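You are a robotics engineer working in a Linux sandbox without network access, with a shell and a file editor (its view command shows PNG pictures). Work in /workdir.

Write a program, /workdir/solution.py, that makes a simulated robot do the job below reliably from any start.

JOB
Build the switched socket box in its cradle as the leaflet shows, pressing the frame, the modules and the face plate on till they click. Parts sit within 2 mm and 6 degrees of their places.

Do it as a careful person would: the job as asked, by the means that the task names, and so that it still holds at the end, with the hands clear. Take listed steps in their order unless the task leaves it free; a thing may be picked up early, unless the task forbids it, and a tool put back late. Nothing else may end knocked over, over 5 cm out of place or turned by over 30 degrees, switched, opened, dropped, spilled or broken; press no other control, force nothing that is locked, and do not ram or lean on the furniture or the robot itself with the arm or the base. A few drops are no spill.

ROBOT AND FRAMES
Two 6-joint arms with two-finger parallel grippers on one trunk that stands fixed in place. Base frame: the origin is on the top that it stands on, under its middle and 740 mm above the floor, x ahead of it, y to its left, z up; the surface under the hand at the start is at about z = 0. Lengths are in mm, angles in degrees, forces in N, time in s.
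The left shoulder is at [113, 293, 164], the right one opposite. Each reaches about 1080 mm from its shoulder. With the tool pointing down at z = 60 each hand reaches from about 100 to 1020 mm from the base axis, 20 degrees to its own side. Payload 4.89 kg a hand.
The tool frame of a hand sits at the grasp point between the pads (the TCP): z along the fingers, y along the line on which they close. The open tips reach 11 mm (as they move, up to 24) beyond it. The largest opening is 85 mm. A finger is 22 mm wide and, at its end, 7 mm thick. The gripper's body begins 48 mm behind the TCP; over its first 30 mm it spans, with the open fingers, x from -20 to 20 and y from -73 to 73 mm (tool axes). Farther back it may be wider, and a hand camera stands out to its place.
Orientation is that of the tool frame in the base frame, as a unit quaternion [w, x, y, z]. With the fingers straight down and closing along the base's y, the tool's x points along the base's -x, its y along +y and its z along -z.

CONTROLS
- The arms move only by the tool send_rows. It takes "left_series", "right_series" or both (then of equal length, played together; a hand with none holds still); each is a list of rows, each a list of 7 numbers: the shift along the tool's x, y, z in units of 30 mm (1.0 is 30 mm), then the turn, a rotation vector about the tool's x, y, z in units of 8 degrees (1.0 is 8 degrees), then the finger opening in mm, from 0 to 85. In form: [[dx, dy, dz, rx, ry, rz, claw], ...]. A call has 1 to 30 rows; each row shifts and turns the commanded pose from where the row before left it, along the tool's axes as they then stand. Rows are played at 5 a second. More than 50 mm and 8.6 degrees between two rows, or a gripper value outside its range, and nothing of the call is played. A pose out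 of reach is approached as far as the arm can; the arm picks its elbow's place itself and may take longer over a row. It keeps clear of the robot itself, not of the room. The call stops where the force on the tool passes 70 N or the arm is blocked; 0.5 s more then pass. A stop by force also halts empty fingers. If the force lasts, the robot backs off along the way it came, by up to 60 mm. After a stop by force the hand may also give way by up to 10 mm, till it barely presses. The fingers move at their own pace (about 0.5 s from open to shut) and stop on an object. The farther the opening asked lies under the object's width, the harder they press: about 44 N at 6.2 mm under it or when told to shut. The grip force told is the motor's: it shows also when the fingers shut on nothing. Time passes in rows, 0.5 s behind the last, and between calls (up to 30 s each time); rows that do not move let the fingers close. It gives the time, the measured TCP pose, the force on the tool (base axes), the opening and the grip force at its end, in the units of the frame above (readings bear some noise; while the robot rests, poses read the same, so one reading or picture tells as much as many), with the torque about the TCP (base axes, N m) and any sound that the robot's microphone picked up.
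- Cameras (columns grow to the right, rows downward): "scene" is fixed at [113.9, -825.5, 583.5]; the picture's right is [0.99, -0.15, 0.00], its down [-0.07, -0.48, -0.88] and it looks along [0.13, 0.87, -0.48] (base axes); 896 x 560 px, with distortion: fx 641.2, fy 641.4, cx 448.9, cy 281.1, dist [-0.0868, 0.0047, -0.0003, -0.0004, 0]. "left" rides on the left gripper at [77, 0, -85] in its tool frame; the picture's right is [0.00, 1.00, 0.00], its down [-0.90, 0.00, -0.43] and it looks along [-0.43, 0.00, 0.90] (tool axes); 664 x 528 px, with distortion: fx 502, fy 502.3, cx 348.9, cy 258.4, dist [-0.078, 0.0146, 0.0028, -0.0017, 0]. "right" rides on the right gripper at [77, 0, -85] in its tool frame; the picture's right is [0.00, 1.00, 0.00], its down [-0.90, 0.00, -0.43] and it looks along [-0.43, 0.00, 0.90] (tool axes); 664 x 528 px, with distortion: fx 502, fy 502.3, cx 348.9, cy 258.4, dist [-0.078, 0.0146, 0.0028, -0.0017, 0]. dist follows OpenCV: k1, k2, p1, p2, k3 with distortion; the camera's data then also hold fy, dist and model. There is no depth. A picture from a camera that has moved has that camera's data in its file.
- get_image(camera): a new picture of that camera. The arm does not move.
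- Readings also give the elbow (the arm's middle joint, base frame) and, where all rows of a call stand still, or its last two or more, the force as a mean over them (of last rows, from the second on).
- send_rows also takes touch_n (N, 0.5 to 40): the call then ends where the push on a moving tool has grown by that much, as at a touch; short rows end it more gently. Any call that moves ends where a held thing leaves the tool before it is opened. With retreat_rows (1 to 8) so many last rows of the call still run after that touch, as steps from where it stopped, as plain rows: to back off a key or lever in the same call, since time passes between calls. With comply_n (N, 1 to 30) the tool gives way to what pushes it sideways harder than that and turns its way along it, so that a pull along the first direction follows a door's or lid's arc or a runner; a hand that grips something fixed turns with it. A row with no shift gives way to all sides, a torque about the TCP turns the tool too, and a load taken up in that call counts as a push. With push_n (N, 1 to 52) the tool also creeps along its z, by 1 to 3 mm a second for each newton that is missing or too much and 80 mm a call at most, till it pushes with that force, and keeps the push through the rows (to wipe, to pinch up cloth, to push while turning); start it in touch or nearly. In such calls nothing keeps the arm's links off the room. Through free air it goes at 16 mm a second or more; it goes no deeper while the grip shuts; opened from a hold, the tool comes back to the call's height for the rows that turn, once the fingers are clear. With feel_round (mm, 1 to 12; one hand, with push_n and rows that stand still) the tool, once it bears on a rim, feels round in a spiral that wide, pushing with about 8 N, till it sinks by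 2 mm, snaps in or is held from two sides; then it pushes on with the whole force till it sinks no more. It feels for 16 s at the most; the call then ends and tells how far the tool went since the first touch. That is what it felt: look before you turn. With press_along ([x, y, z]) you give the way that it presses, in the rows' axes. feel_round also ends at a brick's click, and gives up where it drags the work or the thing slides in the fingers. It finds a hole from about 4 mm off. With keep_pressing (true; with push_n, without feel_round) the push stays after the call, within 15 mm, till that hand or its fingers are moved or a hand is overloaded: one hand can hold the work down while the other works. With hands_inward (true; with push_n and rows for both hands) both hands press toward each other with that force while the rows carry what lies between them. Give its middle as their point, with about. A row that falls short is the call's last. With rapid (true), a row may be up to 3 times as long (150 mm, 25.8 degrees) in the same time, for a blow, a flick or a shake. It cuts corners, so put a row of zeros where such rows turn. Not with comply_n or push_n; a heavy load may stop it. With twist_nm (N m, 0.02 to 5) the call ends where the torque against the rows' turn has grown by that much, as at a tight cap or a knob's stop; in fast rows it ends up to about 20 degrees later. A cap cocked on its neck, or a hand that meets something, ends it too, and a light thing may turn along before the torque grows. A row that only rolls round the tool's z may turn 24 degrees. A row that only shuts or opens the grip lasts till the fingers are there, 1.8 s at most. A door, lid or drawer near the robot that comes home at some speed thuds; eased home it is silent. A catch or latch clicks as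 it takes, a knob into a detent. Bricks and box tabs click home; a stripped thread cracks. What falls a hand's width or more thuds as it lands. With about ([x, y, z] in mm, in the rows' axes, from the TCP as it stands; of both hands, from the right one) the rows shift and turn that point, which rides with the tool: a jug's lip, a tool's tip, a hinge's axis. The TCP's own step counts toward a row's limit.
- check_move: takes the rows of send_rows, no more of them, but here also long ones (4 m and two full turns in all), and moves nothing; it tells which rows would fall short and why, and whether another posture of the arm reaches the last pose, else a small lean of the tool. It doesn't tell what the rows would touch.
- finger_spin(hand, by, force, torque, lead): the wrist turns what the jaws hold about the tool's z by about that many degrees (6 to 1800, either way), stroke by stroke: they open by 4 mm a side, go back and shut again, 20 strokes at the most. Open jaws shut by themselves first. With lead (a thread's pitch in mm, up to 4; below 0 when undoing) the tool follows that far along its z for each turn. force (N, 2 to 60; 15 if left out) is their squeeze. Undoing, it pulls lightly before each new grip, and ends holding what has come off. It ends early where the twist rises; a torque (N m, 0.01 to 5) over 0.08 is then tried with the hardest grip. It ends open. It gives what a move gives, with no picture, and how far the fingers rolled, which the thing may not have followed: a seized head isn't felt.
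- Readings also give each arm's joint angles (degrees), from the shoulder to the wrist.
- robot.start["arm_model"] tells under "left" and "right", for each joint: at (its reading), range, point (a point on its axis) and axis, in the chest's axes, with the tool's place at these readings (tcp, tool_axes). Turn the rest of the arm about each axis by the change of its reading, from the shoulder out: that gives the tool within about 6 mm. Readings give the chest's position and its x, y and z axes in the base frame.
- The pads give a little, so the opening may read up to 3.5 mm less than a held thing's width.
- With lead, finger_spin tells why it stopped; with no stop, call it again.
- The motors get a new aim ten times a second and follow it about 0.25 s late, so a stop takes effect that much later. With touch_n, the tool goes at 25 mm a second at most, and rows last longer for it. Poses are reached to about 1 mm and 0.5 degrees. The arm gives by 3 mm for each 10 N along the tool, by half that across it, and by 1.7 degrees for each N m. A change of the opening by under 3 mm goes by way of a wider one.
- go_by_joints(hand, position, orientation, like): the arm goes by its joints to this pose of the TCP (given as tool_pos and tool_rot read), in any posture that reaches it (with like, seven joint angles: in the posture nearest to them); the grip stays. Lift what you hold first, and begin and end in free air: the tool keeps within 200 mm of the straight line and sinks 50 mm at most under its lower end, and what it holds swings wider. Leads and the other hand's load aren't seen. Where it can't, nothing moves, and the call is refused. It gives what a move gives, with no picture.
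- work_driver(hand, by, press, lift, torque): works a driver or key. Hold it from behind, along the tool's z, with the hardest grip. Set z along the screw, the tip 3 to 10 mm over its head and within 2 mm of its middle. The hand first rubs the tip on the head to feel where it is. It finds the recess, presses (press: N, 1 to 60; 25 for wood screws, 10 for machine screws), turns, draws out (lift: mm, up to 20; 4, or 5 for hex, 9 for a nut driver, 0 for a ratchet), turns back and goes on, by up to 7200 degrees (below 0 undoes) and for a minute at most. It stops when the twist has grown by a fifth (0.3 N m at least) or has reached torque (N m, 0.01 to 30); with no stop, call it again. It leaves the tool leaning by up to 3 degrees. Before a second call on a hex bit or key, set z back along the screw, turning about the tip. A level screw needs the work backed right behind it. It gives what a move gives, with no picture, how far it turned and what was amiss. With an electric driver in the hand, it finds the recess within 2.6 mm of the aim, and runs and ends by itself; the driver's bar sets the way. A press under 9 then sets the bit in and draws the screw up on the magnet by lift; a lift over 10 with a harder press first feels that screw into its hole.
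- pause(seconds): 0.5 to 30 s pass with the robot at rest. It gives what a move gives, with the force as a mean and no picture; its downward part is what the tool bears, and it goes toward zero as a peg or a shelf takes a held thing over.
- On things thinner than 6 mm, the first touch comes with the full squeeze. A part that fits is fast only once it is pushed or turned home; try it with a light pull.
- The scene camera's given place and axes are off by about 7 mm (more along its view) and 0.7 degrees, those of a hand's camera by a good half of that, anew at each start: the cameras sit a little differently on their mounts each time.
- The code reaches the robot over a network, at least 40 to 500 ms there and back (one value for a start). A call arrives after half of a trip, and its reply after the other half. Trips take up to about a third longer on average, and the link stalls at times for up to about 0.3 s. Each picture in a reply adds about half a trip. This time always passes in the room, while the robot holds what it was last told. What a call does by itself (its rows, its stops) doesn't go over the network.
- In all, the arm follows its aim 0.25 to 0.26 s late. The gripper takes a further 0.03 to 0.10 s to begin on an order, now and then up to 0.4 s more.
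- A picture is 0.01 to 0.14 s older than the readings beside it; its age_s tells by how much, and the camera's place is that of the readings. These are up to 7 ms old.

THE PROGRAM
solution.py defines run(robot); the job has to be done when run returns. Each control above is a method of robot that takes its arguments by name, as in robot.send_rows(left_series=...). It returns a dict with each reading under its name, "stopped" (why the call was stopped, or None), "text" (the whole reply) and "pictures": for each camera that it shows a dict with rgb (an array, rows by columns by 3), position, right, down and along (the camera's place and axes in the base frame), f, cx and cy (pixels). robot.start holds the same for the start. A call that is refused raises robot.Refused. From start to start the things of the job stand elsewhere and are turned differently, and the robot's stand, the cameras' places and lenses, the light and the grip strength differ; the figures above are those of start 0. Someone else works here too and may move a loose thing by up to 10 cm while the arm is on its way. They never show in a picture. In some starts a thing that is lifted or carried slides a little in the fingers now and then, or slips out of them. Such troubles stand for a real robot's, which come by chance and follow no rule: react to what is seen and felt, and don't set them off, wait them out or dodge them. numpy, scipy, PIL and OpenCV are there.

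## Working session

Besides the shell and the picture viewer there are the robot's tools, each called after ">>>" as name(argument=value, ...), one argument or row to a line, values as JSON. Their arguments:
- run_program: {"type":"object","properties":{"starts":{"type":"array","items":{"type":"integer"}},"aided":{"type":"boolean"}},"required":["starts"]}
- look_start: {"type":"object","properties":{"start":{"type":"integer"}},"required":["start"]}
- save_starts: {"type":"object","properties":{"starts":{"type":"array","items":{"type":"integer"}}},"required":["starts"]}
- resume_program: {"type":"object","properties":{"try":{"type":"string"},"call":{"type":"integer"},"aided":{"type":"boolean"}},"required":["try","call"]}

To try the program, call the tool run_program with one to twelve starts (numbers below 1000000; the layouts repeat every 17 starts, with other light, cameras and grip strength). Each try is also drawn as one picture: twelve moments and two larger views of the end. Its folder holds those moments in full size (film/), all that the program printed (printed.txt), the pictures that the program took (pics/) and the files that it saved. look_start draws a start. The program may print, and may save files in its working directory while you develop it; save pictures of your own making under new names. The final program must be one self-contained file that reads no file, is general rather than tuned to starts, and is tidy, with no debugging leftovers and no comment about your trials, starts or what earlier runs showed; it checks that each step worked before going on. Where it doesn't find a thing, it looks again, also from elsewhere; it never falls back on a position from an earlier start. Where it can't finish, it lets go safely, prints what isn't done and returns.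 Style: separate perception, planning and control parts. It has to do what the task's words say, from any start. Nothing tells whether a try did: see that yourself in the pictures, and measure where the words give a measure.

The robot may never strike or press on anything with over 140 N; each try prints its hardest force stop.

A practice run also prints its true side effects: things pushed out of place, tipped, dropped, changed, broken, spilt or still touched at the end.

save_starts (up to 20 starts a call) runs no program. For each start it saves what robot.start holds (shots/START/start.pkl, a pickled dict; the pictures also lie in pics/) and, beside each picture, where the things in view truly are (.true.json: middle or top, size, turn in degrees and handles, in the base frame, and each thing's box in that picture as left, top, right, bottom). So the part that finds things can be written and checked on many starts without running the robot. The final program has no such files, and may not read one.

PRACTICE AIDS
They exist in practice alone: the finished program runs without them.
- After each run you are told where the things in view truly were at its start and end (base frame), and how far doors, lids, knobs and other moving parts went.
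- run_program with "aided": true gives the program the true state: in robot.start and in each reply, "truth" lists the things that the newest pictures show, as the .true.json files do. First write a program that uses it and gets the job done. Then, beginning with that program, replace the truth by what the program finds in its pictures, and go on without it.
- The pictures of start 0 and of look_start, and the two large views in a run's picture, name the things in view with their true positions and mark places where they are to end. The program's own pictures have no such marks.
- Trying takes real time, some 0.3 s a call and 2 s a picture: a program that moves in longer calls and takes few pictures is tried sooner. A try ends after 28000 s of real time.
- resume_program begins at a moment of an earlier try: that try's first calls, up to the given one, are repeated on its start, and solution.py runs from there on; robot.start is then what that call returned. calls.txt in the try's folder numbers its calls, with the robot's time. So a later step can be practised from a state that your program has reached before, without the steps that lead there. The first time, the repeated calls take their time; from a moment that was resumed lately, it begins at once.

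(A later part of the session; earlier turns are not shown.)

```bash
cd /workdir/dev; n=$(grep "DROP 4" ../runs/023_start228/log.txt | awk '{print $1}'); ./L 023_start228 $n $((n+62)) | cut -c1-200| grep -v "^ *[0-9]* [0-9]* shell"; echo;  n=$(grep "DROP 4" ../runs/023_start233/log.txt | awk '{print $1}'); ./L 023_start233 $n 700 | cut -c1-200| grep -v "^ *[0-9]* [0-9]* shell" | head -70
```

```text
 195 280 DROP 4 [-0.5 -0.3 44.5]
 197 283 SETBACK Setback('the switch has slipped out of the fingers')
 197 283 secure 4
 203 288 state 4 [V200 V203] ASTRAY <switch [288. 89. 46.] t2 c-0.85 e0.15 s0.9> <switch [287. 88. 66.] t10 c-0.56 e0.12 s1.0> [ -2.2 -1.8 20.5 -10.2 -3.6 -1.1] T[ 3.3 -12.5 7
 203 288 SETBACK Setback('the switch is not in its place')
 203 288 fetch 4
 203 288 inspect <switch [430. -25. 24.] t0 c0.79 e0.79 s1.0>
 209 298 examined [V206 V209] <switch [431. -25. 24.] t1 c0.86 e0.86 s1.0 I>h-1.6 T[0.1 0.1 0.3] yaw179 tilt0
 209 298 pick <switch [431. -25. 24.] t1 c0.86 e0.86 s1.0 I> G(w40 g54 a0 [ 2. -0. 43.])
 212 304 part V212 True [<switch [431. -25. 24.] t1 c0.89 e0.81 s1.0>] h-1.6 T[0.4 0.1 0.5] yaw179 tilt0
 216 310 hold V216 q0.78/0.79 in tool [ 1.7 0.1 27.3] pitch-0.1 h177.9 T[ 0.8 -0. 0.7] yaw178 tilt0
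 216 310 picked True right 40.1
 216 310 insert 4
 219 318 ! row 2 (right) [] [285.1, 85.3, 112.6] [0.0, -2.7, 1.2] 40.1
 219 318 SETBACK Setback('the hand met something on its way in')
 220 318 hold V220 q0.65/0.65 in tool [ 1.7 0.1 27.3] pitch-0.1 h-90.2 T[0.1 0.3 0.3] yaw-90 tilt2
 220 318 lay_down P[ 0. 0. -0.2] h0.0
 223 322 hold V223 q0.75/0.72 in tool [ 1.7 0.1 27.3] pitch-0.1 h-80.0 T[0.1 0.1 0.5] yaw-80 tilt1
 224 325 ! row 9 (right) [] [169.7, 91.9, 42.9] [0.3, 0.6, 0.6] 40.1
 224 325 let_go 16.0
 226 328 fetch 4
 226 328 inspect <switch [170. 90. 15.] t0 c0.50 e0.50 s1.0>
 232 333 examined [V229 V232] <switch [170. 90. 16.] t0 c0.78 e0.83 s1.0 I>h100.1 T[ 0.1 -0.4 0.6] yaw-80 tilt0
 232 333 pick <switch [170. 90. 16.] t0 c0.78 e0.83 s1.0 I> G(w40 g54 a0 [ 2. -0. 43.])
 235 342 part V235 True [<switch [170. 90. 15.] t1 c0.64 e0.70 s1.0>] h100.2 T[ 0.5 -0.2 0.5] yaw-80 tilt0
 241 350 hold V241 q0.75/0.76 in tool [ 2.7 0.1 28.4] pitch0.4 h-80.1 T[-0.1 0.8 0.5] yaw-80 tilt0
 241 350 picked True right 39.9
 241 350 insert 4
 244 353 hold V244 q0.72/0.72 in tool [ 2.7 0.1 28.4] pitch0.5 h-90.3 T[-0.6 0.2 0.5] yaw-90 tilt1
 244 353 SETBACK Setback('the box no longer stands where it was')
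 246 356 hold V246 q0.72/0.71 in tool [ 2.7 0.1 28.4] pitch0.5 h-90.3 T[ 0.3 -0.1 -0.4] yaw-90 tilt1
 246 356 lay_down P[ 0. 0. -0.2] h0.0
 249 361 hold V249 q0.76/0.76 in tool [ 2.7 0.1 28.4] pitch0.5 h-80.0 T[-0.2 0.8 0. ] yaw-80 tilt1
 250 364 ! row 10 (right) [] [170.6, 94.1, 43.9] [0.7, 0.5, -0.7] 39.9
 250 364 let_go 16.0
 252 367 get_bearings

 565 1026 DROP 4 [-1.5 0.1 32.2]
 567 1029 SETBACK Setback('the switch has slipped out of the fingers')
 568 1030 secure 4
 574 1036 state 4 [V571 V574] ASTRAY <switch [237. -67. 39.] t2 c-1.01 e0.19 s1.0> <switch [236. -57. 70.] t22 c-0.49 e0.22 s1.0> [ -1.8 -0.4 27.6 -7.3 -20.7 -3.6] T[ 0.3 -3.2
 574 1036 SETBACK Setback('the switch is not in its place')
 574 1036 fetch 4
 574 1036 inspect <switch [ 142. -241. 10.] t83 c0.75 e0.76 s1.0>
 580 1046 examined [V577 V580] <switch [ 142. -241. 10.] t83 c0.73 e0.72 s1.0 I>h178.3 T[-0.2 0.1 0.3] yaw179 tilt84
 580 1046 pick <switch [ 142. -241. 10.] t83 c0.73 e0.72 s1.0 I> G(w40 g54 a0 [-14. 0. 31.] rest[0. 0. 1.])
 584 1060 part V584 True [<switch [ 141. -240. 10.] t83 c0.53 e0.55 s1.0>] h177.8 T[-0.6 0.6 0.4] yaw179 tilt84
 589 1067 hold V589 q0.42/0.57 in tool [-0.2 0.1 22.6] pitch-44.5 h174.3 T[-0.1 -0.5 -0.7] yaw175 tilt86
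 589 1067 picked True left 40.0
 589 1067 lay_down P[ 0. 0. -0.2] h0.0
 592 1076 hold V592 q0.69/0.71 in tool [-0.2 0. 22.6] pitch-44.5 h160.0 T[-0.4 0.9 0.8] yaw160 tilt1
 593 1079 ! row 10 (left) [] [125.9, -123.9, 31.4] [0.1, -0.3, 0.6] 40.0
 593 1079 let_go 16.0
 595 1083 inspect <switch [ 110. -120. 15.] t0 c0.50 e0.50 s1.0>
 601 1090 examined [V598 V601] <switch [ 112. -119. 15.] t0 c0.80 e0.82 s1.0 I>h160.3 T[-0.3 0. 0.1] yaw160 tilt0
 601 1090 pick <switch [ 112. -119. 15.] t0 c0.80 e0.82 s1.0 I> G(w40 g54 a0 [-2. -0. 43.])
 604 1099 part V604 True [<switch [ 112. -119. 15.] t0 c0.88 e0.82 s1.0>] h160.3 T[ 0. -0.3 0.5] yaw160 tilt0
 609 1107 hold V609 q0.87/0.87 in tool [ 2.9 -0.2 27.4] pitch0.9 h160.8 T[0.5 0. 0.9] yaw161 tilt0
 609 1107 picked True left 40.2
 609 1107 insert 4
 612 1112 hold V612 q0.73/0.74 in tool [ 2.9 -0.2 27.4] pitch1.0 h-89.2 T[0. 0.6 0.2] yaw-89 tilt1
 613 1115 ! row 3 (left) [] [235.5, -60.1, 108.3] [0.5, -0.6, 3.3] 40.2
 615 1116 hold V615 q0.76/0.76 in tool [ 2.9 -0.2 27.4] pitch1.0 h-89.3 T[-0.1 0.3 0.4] yaw-90 tilt1
 616 1119 ! row 2 (left) [] [235.0, -59.8, 110.4] [1.0, 0.4, 1.3] 40.2
 618 1120 hold V618 q0.77/0.77 in tool [ 2.9 -0.2 27.4] pitch1.1 h-89.3 T[-0.1 0.1 0.2] yaw-90 tilt1
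 619 1123 ! row 3 (left) [] [235.0, -60.6, 110.1] [0.7, -0.4, 1.1] 40.2
 621 1124 hold V621 q0.77/0.77 in tool [ 2.9 -0.2 27.4] pitch1.1 h-89.5 T[0.1 1. 0.6] yaw-90 tilt1
 622 1126 ! row 3 (left) [] [234.8, -61.3, 110.1] [-0.2, -0.8, 1.3] 40.2
 622 1126 SETBACK Setback('something is in the way of the switch')
 624 1128 hold V624 q0.83/0.84 in tool [ 2.9 -0.2 27.4] pitch1.1 h-89.5 T[-0.1 0.6 0.5] yaw-90 tilt1
 624 1128 lay_down P[ 0. 0. -0.2] h0.0
 627 1132 hold V627 q0.83/0.84 in tool [ 2.9 -0.2 27.4] pitch1.2 h-80.3 T[-0.2 0.3 -0.2] yaw-81 tilt1
 628 1136 ! row 10 (left) [] [319.7, -55.8, 51.8] [-1.2, -0.7, 0.3] 40.2
 628 1136 let_go 16.0
 630 1140 secure 4
 636 1146 state 4 [V633 V636] ASTRAY <switch [234. -56. 47.] t13 c-0.43 e0.22 s1.0> <switch [235. -60. 53.] t49 c0.07 e0.70 s1.0> [ 7.4 0.3 14.5 0.2 -49.3 -0.1] T[-0.1 -0.2 0.
 636 1146 SETBACK Setback('the switch is not in its place')
 636 1146 fetch 4
 636 1146 inspect <switch [321. -60. 24.] t0 c0.80 e0.89 s1.0>
 642 1156 examined [V639 V642] <switch [320. -60. 24.] t0 c0.85 e0.83 s1.0 I>h99.8 T[ 0.3 -0.2 0.2] yaw-81 tilt0
 642 1156 pick <switch [320. -60. 24.] t0 c0.85 e0.83 s1.0 I> G(w40 g54 a0 [ 2. -0. 43.])
 645 1166 part V645 True [<switch [320. -60. 24.] t1 c0.89 e0.77 s1.0>] h99.8 T[0.2 0. 0.3] yaw-81 tilt0
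 650 1174 hold V650 q0.77/0.77 in tool [ 1.8 -0.2 27.1] pitch0.4 h-80.3 T[0.4 0.6 0.3] yaw-81 tilt0
 650 1174 picked True left 39.9
 650 1174 insert 4
 653 1178 ! row 2 (left) [] [235.4, -62.1, 114.6] [0.5, 0.4, 1.8] 39.9
 653 1178 SETBACK Setback('the hand met something on its way in')
 654 1178 hold V654 q0.68/0.68 in tool [ 1.9 -0.2 27.1] pitch0.5 h-89.5 T[-0.3 0.8 0.5] yaw-90 tilt2
 654 1178 lay_down P[ 0. 0. -0.2] h0.0
 657 1182 hold V657 q0.77/0.77 in tool [ 1.8 -0.2 27.1] pitch0.5 h-79.8 T[-0.1 0.7 0.1] yaw-80 tilt1
 658 1186 ! row 10 (left) [] [320.1, -58.3, 51.4] [-0.3, -0.6, -0.4] 39.9
 658 1186 let_go 16.0
 660 1189 fetch 4
 660 1189 inspect <switch [234. -67. 29.] t0 c0.33 e0.43 s0.7>
 667 1202 examined [V663 V667]
 667 1202 inspect <switch [321. -61. 24.] t0 c0.87 e0.77 s1.0>
 673 1210 examined [V670 V673] <switch [321. -61. 25.] t0 c0.82 e0.83 s1.0 I>h100.3 T[-0.2 -0.1 0.6] yaw-80 tilt0
 673 1210 pick <switch [321. -61. 25.] t0 c0.82 e0.83 s1.0 I> G(w40 g54 a0 [-2. -0. 43.])
 676 1217 part V676 True [<switch [321. -61. 24.] t1 c0.89 e0.83 s1.0>] h100.3 T[-0.2 -0.4 0.5] yaw-80 tilt0
 680 1223 hold V680 q0.81/0.80 in tool [ 2.1 -0.1 27.6] pitch-0.1 h100.7 T[-0. -0.4 0.1] yaw-80 tilt1
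 680 1223 picked True left 40.2
 680 1223 insert 4
 683 1232 ! row 2 (left) [] [236.4, -62.5, 114.7] [0.6, 0.5, 1.3] 40.2
 683 1232 SETBACK Setback('the hand met something on its way in')
 683 1232 withdraw
 684 1234 ! row 2 (left) [] [236.6, -62.5, 114.6] [1.5, -0.4, 1.3] 40.2
 684 1234 let_go 8.0
```

```bash
cd /workdir/dev; ls; wc -l src/*.py; cat src/50_job.py
```

```text
L
base0.py
build.py
cal.pkl
cal0.npy
cal0.pkl
cal0.py
cal1.pkl
d1.py
d2.py
d3.py
debug.py
dims.py
dims2.py
e1.py
e2.py
e3.py
e4.py
e5.py
ev1.py
ev2.py
ev3.py
exp1.py
fake.py
geo0.py
lf.py
lib.py
mkres.py
mont.py
mv.py
pr1.py
probe.py
prof.py
rv.py
show1.py
show2.py
src
src_013
src_017
src_020
st.py
stub.py
sub.py
t1.py
t2.py
t3.py
t4.py
t5.py
t6.py
t7.py
tk.py
tk2.py
two.sh
v1.py
v10.py
v11.py
v12.py
v13.py
v14.py
v15.py
v2.py
v3.py
v4.py
v5.py
v6.py
v7.py
v8.py
v9.py
w1.py
w2.py
w3.py
w4.py
w5.py
x1.py
x2.py
xd.py
xd1.py
xdrop.py
xdrop2.py
xprobe.py
xres.py
   102 src/00_head.py
   121 src/10_shapes.py
   139 src/15_parts.py
   182 src/20_view.py
   378 src/22_colour.py
   185 src/25_bench.py
   289 src/30_kin.py
   223 src/35_grasp.py
    89 src/40_control.py
   269 src/45_hands.py
   207 src/50_job.py
  2184 total


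# ======================================================================================
# The job
# ======================================================================================

CLOSE = 190.0
OVERVIEW = [((x, y, 0.0), 430.0) for x, ys in ((370.0, (0.0, 280.0)), (140.0, (280.0, 0.0, -280.0)), (370.0, (-280.0,))) for y in ys]
COMBING = [((x, side * y, 0.0), 310.0) for x, side in ((440.0, 1.0), (250.0, -1.0), (60.0, 1.0)) for y in np.arange(-450.0, 451.0, 180.0)]
CALIBRATION_VIEWS = [(0.0, 25.0), (0.0, 0.0), (75.0, 25.0), (75.0, 45.0), (-75.0, 25.0), (-75.0, 45.0)]
SETBACKS_PER_STEP = 12
VAIN_SEARCHES = 4


class Job:
    """Works through the leaflet's steps. After a setback it takes the work up again where it stands."""

    def __init__(self, robot):
        self.hands = Hands(robot)
        self.bench = self.hands.bench
        self.started = self.inside_checked = False
        self.missed, self.vain_searches = [], 0

    def next_step(self):
        return next((step for step in range(len(LEAFLET_STEPS)) if step not in self.bench.done), None)

    def proceed(self):
        if not self.started:
            self.hands.draw_in()
            self.started = True
        lost = self.hands.come_free()
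        if lost is not None and self.next_step() not in self.bench.begun:
            self.seek(self.bench.take_in, [(lost, 300.0)])
        if not self.bench.located:
            self.get_bearings()
        self.calibrate_once()
        while (step := self.next_step()) is not None:
            if step in self.bench.begun:
                self.secure(step)
                continue
            if LEAFLET_STEPS[step][0] is FRAME and not self.inside_checked:
                self.check_inner_parts(step)
            self.fetch(step)
            if self.hands.insert(step):
                self.bench.done.add(step)

    def seek(self, find, spots):
        """Looks at one spot after the other till a view shows what is sought."""
        for target, distance in spots:
            view = self.hands.look_at(target, distance, (10.0, 25.0), (0.0,)) or self.hands.look_at(target, distance, (10.0, 25.0, 40.0))
            if view is not None and (found := find(view)) is not None:
                return found
        return None

    def get_bearings(self):
        """Finds the leaflet, the shell and the loose parts."""
        bench = self.bench
        if bench.leaflet is None:
            bench.leaflet = self.seek(find_leaflet, [((440.0, y, 0.0), 480.0) for y in (0.0, 180.0, -180.0)])
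        shell = self.seek(lambda view: find_box(view, bench.box), [((280.0, 0.0, 0.0), 380.0)] + OVERVIEW)
        if shell is None:
            raise Setback("the back shell is not to be seen")
        bench.shell, bench.board_turn = shell, None
        views = self.calibrate([shell, shell @ turn("z", 180.0)])
        bench.board_turn, bench.located = board_turn(views, bench.shell), True
        self.seek(bench.take_in, OVERVIEW)

    def calibrate(self, candidates):
        """Finds the shell's exact pose and the working camera's place on its mount from views all round it."""
        arm, bench = self.hands.arm, self.bench
        target = apply(candidates[0], SHELL.shape.middle)
        views = [self.hands.look_at(target, 205.0, (lean,), (yaw, yaw - 15.0, yaw + 15.0)) for yaw, lean in CALIBRATION_VIEWS]
        views = [view for view in views if view is not None]
        surveyed = survey_box(views, bench.box, candidates, bench.surroundings(), arm.mount)
        if surveyed is None:
            raise Setback("the back shell could not be measured")
        (arm.mount, bench.shell), arm.calibrated = surveyed, True
        return views

    def calibrate_once(self):
        if not self.hands.arm.calibrated:
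            self.calibrate([self.bench.shell])

    def change_over(self):
        self.hands.change_over()
        self.calibrate_once()

    def inspect(self, part):
        """Takes a close look at a part, with the other hand if need be."""
        distance = CLOSE + 0.5 * part.kind.shape.half[0]
        views = self.hands.look_around(part.middle, distance)
        if not views:
            self.change_over()
            views = self.hands.look_around(part.middle, distance) or self.hands.look_around(part.middle, distance + 100.0)
        self.bench.examine(views, part)

    def locate(self, kind):
        """A part of a kind, or a lying module that may be one, as it is seen from close by."""
        bench = self.bench
        for _ in range(10):
            spots = [(hint, 300.0) for hint in bench.hints[:-4:-1]] + [(bench.shell[:3, 3], 230.0)] + OVERVIEW + COMBING
            part = bench.likeliest(kind) or self.seek(lambda view: bench.take_in(view) or bench.likeliest(kind), spots)
            if part is None:
                self.vain_searches += 1
                bench.dismissed.clear()
                bench.hints.append(bench.shell[:3, 3])
                self.change_over()
                break
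            if part.inspected:
                return part
            self.inspect(part)
        raise Setback(f"no {kind.name} is to be found")

    def fetch(self, step):
        """Gets a step's part into a hand, after turning it upright or moving it to a free spot if it has to be."""
        hands, kind = self.hands, LEAFLET_STEPS[step][0]
        for _ in range(8):
            part = self.locate(kind)
            if part.kind is kind and part.tilt < 42.0:
                if self.pick(part, lambda arm: fitting_grasps(hands.space(arm), part, step, self.bench.seat(step), arm.tool)):
                    return
            grasp = self.pick(part, lambda arm: rolling_grasps(hands.space(arm), self.bench, part))
            if grasp is not None:
                hands.lay_down(grasp.rest)
            elif not self.slide(part):
                part.inspected, part.failures, self.missed = False, part.failures + 1, []
                raise Setback(f"there is no way to take hold of the {part.kind.name}")
        raise Setback(f"the {kind.name} does not come to stand upright")

    def pick(self, part, grasps_of):
        """Picks a part up by the first grasp that either hand can get to and that has not failed before; gives that grasp, or None."""
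        for arm in (self.hands.arm, self.hands.other):
            untried = (grasp for grasp in grasps_of(arm)
                       if not any(by is arm and max(gap(tool, part.pose @ grasp.pose)) < 5.0 for by, tool in self.missed))
            for grasp in itertools.islice(untried, 8):
                if arm is not self.hands.arm:
                    self.change_over()
                self.missed.append((arm, part.pose @ grasp.pose))
                if self.hands.pick(part, grasp):
                    self.missed = []
                    return grasp
        return None

    def slide(self, part):
        """Slides a part with either hand to where there is room to take hold of it; tells whether there was a way."""
        for arm in (self.hands.arm, self.hands.other):
            for path in sliding_paths(self.hands.space(arm), part):
                if arm is not self.hands.arm:
                    self.change_over()
                if self.hands.slide(part, path):
                    return True
        return False

    def box_views(self, step):
        views = self.hands.look_around(apply(self.bench.seat(step), LEAFLET_STEPS[step][0].shape.middle), CLOSE)
        if not views:
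            raise Setback("there is no place from which to look at the box")
        self.bench.located = any(self.bench.track_shell(view) for view in reversed(views))
        if not self.bench.located:
            raise Setback("the box no longer stands where it was")
        return views

    def secure(self, step):
        """Looks whether a step's part lies in its place and presses it home if it is not yet. If it is not, it counts as loose."""
        bench, kind = self.bench, LEAFLET_STEPS[step][0]
        views = self.box_views(step)
        state, seen = bench.state_of(views, step)
        if state == ENTERED or state == SEATED and kind.snaps:
            home = self.hands.press(step)
            views = self.box_views(step)
            state, seen = (SEATED, None) if home and kind.snaps else bench.state_of(views, step)
            if state == SEATED and kind.snaps and not home:
                raise Setback(f"the {kind.name} has not clicked")
        if state == SEATED:
            bench.done.add(step)
            return
        bench.begun.discard(step)
        bench.hints.append(bench.seat(step)[:3, 3])
        for view in views:
            bench.take_in(view)
        if seen.colours > 0.1 and seen.edges > CLEAR_EDGES:
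            bench.note(replace(seen, inspected=True))
        raise Setback(f"the {kind.name} is not in its place")

    def check_inner_parts(self, step):
        """Checks the parts that the frame is to cover; those that have come out of place count as not done."""
        views = self.box_views(step)
        self.bench.done -= {earlier for earlier in range(step) if self.bench.state_of(views, earlier)[0] != SEATED}
        if self.next_step() != step:
            raise Setback(f"the {LEAFLET_STEPS[self.next_step()][0].name} has come out of its place")
        self.inside_checked = True


def run(robot):
    job, setbacks = Job(robot), [0] * len(LEAFLET_STEPS)
    while (step := job.next_step()) is not None and setbacks[step] < SETBACKS_PER_STEP and job.vain_searches < VAIN_SEARCHES:
        try:
            job.proceed()
        except (Setback, robot.Refused) as setback:
            print(f"Setback: {setback}.")
            setbacks[job.next_step() or 0] += 1
    try:
        job.hands.withdraw()
    except (Setback, robot.Refused) as setback:
        print(f"The hand is not clear: {setback}.")
    missing = [kind.name for step, (kind, _) in enumerate(LEAFLET_STEPS) if step not in job.bench.done]
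    print("Not fitted: " + ", ".join(missing) + "." if missing else "The socket box is built.")
```

```bash
cd /workdir/dev; cat src/25_bench.py
```

```text
# ======================================================================================
# Perception: what is known about the bench
# ======================================================================================

AS_SEEN = np.array([2.0, 2.0, 0.7, 0.7, 0.7, 3.0])
AS_TAKEN = np.array([1.2, 1.2, 0.5, 0.4, 0.5, 0.7])
STILL_IN_FINGERS = np.array([0.15, 0.15, 0.1, 0.1, 0.2, 0.1])
SLID_IN_FINGERS = np.array([3.0, 0.7, 3.0, 0.7, 6.0, 0.7])
SLIDES = [(0.0, 0.0, 0.0), (0.0, 3.0, 0.0), (0.0, 6.0, 0.0), (3.0, 0.0, 0.0), (-3.0, 0.0, 0.0), (0.0, 1.5, 8.0), (0.0, 1.5, -8.0)]
SHELL_PLAY = np.array([1.5, 1.5, 0.2, 0.05, 0.05, 0.7])
BOARD_PUSHED = np.array([8.0, 8.0, 0.2, 0.05, 0.05, 3.0])
NEAR_SEAT = np.array([1.5, 1.5, 2.0, 3.0, 3.0, 3.0])
OVER_SEAT = np.array([2.0, 2.0, 3.5, 7.0, 7.0, 4.0])
CLEAR_EDGES = 0.45
SEATED, ENTERED, ASTRAY = range(3)
TRUNK = [((0.0, 0.0, 0.0), (0.0, 0.0, 45.0), 55.0),
         ((48.0, 0.0, 90.0), (-80.0, 0.0, 90.0), 36.0),
         ((0.0, 0.0, 50.0), (-200.0, 0.0, 1000.0), 30.0)]


@dataclass
class Hold:
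    """A part in the fingers: its pose in the tool frame and its width between the pads."""
    kind: Kind
    pose: np.ndarray
    width: float
    seen: bool = False


def same_place(first, second):
    """Whether two sightings exclude each other. A small part that is clearly seen may lie within a big one."""
    small, big = sorted(part.kind.shape.half.max() for part in (first, second))
    if big > 2.5 * small and min(first.edges, second.edges) > CLEAR_EDGES:
        return False
    return any(np.all(np.abs(apply(inverse(one.pose), other.middle) - one.kind.shape.middle) < one.kind.shape.half + 5.0)
               for one, other in ((first, second), (second, first)))


class Bench:
    """Where the fixed things stand, how far the steps are, where the loose parts lie, where some were lost and where none is."""

    def __init__(self, feet):
        self.shell = self.board_turn = self.leaflet = None
        self.located = False
        self.begun, self.done = set(), set()
        self.loose, self.hints, self.dismissed = [], [], []
        columns = TRUNK + [((*foot[:2], 0.0), (*foot[:2], 200.0), 85.0) for foot in feet]
        self.robot = Shape([(np.vstack([disc(x, y, radius, (max(z - radius / 2, 0.0), z + radius / 2)) for x, y, z in ends]), UNKNOWN)
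                            for *ends, radius in columns])

    @property
    def board(self):
        return None if self.board_turn is None else on_board(self.shell) @ self.board_turn

    @property
    def box(self):
        return box_shape(tuple(sorted(self.done)))

    def kinds_left(self):
        return list(dict.fromkeys(kind for step, (kind, _) in enumerate(LEAFLET_STEPS) if step not in self.done))

    def seat(self, step):
        return self.shell @ LEAFLET_STEPS[step][1]

    def surroundings(self):
        things = [(BOARD, self.board), (self.robot, np.eye(4)), (LEAFLET, self.leaflet)]
        return [(shape, placed) for shape, placed in things if placed is not None]

    def scene(self):
        """Everything but the loose parts, as shapes with their poses."""
        return self.surroundings() + ([] if self.shell is None else [(self.box, self.shell)])

    def full_scene(self, but=None, edges=CLEAR_EDGES):
        """The scene together with those loose parts that were seen clearly enough."""
        return self.scene() + [(part.kind.shape, part.pose) for part in self.loose if part is not but and part.edges > edges]

    def on_table(self, spot):
        before_leaflet = self.leaflet is None or apply(inverse(self.leaflet), spot)[0] < 170.0
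        return spot[0] > -70.0 and abs(spot[1]) < 650.0 and before_leaflet

    def forget(self, part):
        self.loose = [other for other in self.loose if not same_place(other, part)]

    def note(self, part):
        """Enters a loose part, in the place of whatever was thought to lie there."""
        part.failures = max(other.failures for other in self.loose + [part] if same_place(other, part))
        self.forget(part)
        self.loose.append(part)

    def on_box(self, part):
        return bool(np.all(np.abs(apply(inverse(self.shell), part.middle)[:2]) < SHELL.shape.half[:2] + 8.0))

    def likeliest(self, kind):
        """The most promising loose part of a kind; failing that, a module that lies so that its kind is hard to tell."""
        shown = [part for part in self.loose if part.share > 0.4]
        parts = ([part for part in shown if part.kind is kind]
                 or [part for part in shown if kind in MODULES and part.kind in MODULES and part.tilt > 45.0])
        return max(parts, key=lambda part: part.clarity + 0.2 * (part.tilt < 45.0) + self.on_box(part) - part.failures, default=None)

    def plausible(self, part):
        """Whether a sighting is worth keeping: not unclear where a close look has shown no part, nor in the box without a cause."""
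        def near(spots, distance):
            return any(np.linalg.norm(part.middle - spot) < distance for spot in spots)

        doubtful = part.edges < CLEAR_EDGES and near(self.dismissed, 35.0) or self.on_box(part) and not near(self.hints, 130.0)
        return part.middle[2] < 80.0 and not doubtful

    def take_in(self, view):
        """Brings the list of loose parts up to date with a view."""
        evidence = Evidence(view, self.scene())
        for part in self.loose:
            if view.inside(view.project(part.middle)):
                colours, share = agreement(evidence, part.kind.shape, part.pose)
                if share > 0.5 and colours < -0.1:
                    self.forget(part)
        for part in find_parts(view, self.scene(), self.kinds_left(), self.on_table):
            rivals = [other for other in self.loose if same_place(other, part) and other.kind in self.kinds_left()]
            if self.plausible(part) and all(part.clarity > other.clarity for other in rivals):
                self.note(part)

    def examine(self, views, part):
        """Replaces a sighting by what close views show at its place."""
        for view in views:
            self.take_in(view)
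        self.forget(part)
        seen = scrutinise([Evidence(view, self.full_scene()) for view in views], part.middle, self.kinds_left())
        if seen is not None and seen.edges > 0.4 and seen.colours > 0.1:
            self.note(replace(seen, inspected=True, failures=part.failures))
            return
        self.dismissed.append(part.middle)
        if part.edges > CLEAR_EDGES:
            self.hints.append(part.middle)

    def track_part(self, view, part):
        """Corrects a loose part's pose by a view, unless it is hidden; tells whether it may still lie there."""
        evidence = Evidence(view, self.full_scene(part))
        if agreement(evidence, part.kind.shape, part.pose)[1] < 0.4:
            return True
        seen = measure([evidence], part.kind, part.pose, AS_SEEN)
        if seen.colours > 0.1 and seen.edges > 0.4:
            part.pose = seen.pose
        return part.pose is seen.pose

    def track_shell(self, view, others=()):
        """Follows the shell within its play in the cradle, or a small push of the board; tells whether it was seen."""
        scene = [*self.surroundings(), *others]
        placed, edges = fit_edges([view], self.box, self.shell, scene, on_board(self.shell), SHELL_PLAY)
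        if edges < CLEAR_EDGES:
            rough = fit_colours([Evidence(view, scene)], self.box, on_board(self.shell), BOARD_PUSHED)
            pushed = fit_edges([view], self.box, rough, scene, on_board(rough), SHELL_PLAY)
            placed, edges = max((placed, edges), pushed, key=lambda fit: fit[1])
        if edges > 0.33:
            self.shell = placed
        return edges > 0.33

    def track_hold(self, view, hold):
        """Follows how a part sits in the fingers: as it was taken or last seen, unless it has clearly slid."""
        shape, scene, expected = hold.kind.shape, self.scene(), view.tool @ hold.pose
        sigmas, reaches = (STILL_IN_FINGERS, (2.0, 1.5)) if hold.seen else (AS_TAKEN, (6.0, 4.0, 2.5, 1.5))
        placed, edges = fit_edges([view], shape, expected, scene, expected, sigmas, reaches, view.tool)
        pads = view.tool @ shift(z=tip_depth(hold.width) - 4.0)
        starts = [pads @ shift(x, 0.0, z) @ turn("y", pitch) @ inverse(pads) @ expected for x, z, pitch in SLIDES]
        slid, quality = max((fit_edges([view], shape, start, scene, expected, SLID_IN_FINGERS, (7.0, 3.0, 1.5), view.tool)
                             for start in starts), key=lambda fit: fit[1])
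        if quality > edges + 0.12:
            placed, edges = slid, quality
        if edges > 0.3:
            hold.pose, hold.seen = inverse(view.tool) @ placed, True

    def state_of(self, views, step):
        """Whether the views show a step's part in its seat, on its way into it, or not there; and the best sighting of it."""
        kind, seat = LEAFLET_STEPS[step][0], self.seat(step)
        scene = self.surroundings() + [(box_shape(tuple(sorted(self.done - {step}))), self.shell)]
        evidences = [Evidence(view, scene) for view in views]
        seen = measure(evidences, kind, seat, NEAR_SEAT)
        for share in (0.25, 0.6, 0.9):
            higher = measure(evidences, kind, shift(z=share * kind.lead_in) @ seat, OVER_SEAT)
            seen = higher if higher.merit > seen.merit + 0.05 else seen
        offset = untwist(inverse(seat @ shift(*kind.shape.middle)) @ seen.pose @ shift(*kind.shape.middle))
        sideways, tilt = np.hypot(*offset[:2]), np.hypot(*offset[3:5])
        if seen.colours < -0.1 or seen.edges < 0.3 or sideways > 3.0 or tilt > 15.0 or abs(offset[5]) > 7.0:
            return ASTRAY, seen
        return SEATED if np.linalg.norm(offset[:3]) < 1.9 and offset[2] < 1.2 and tilt < 4.5 else ENTERED, seen
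```

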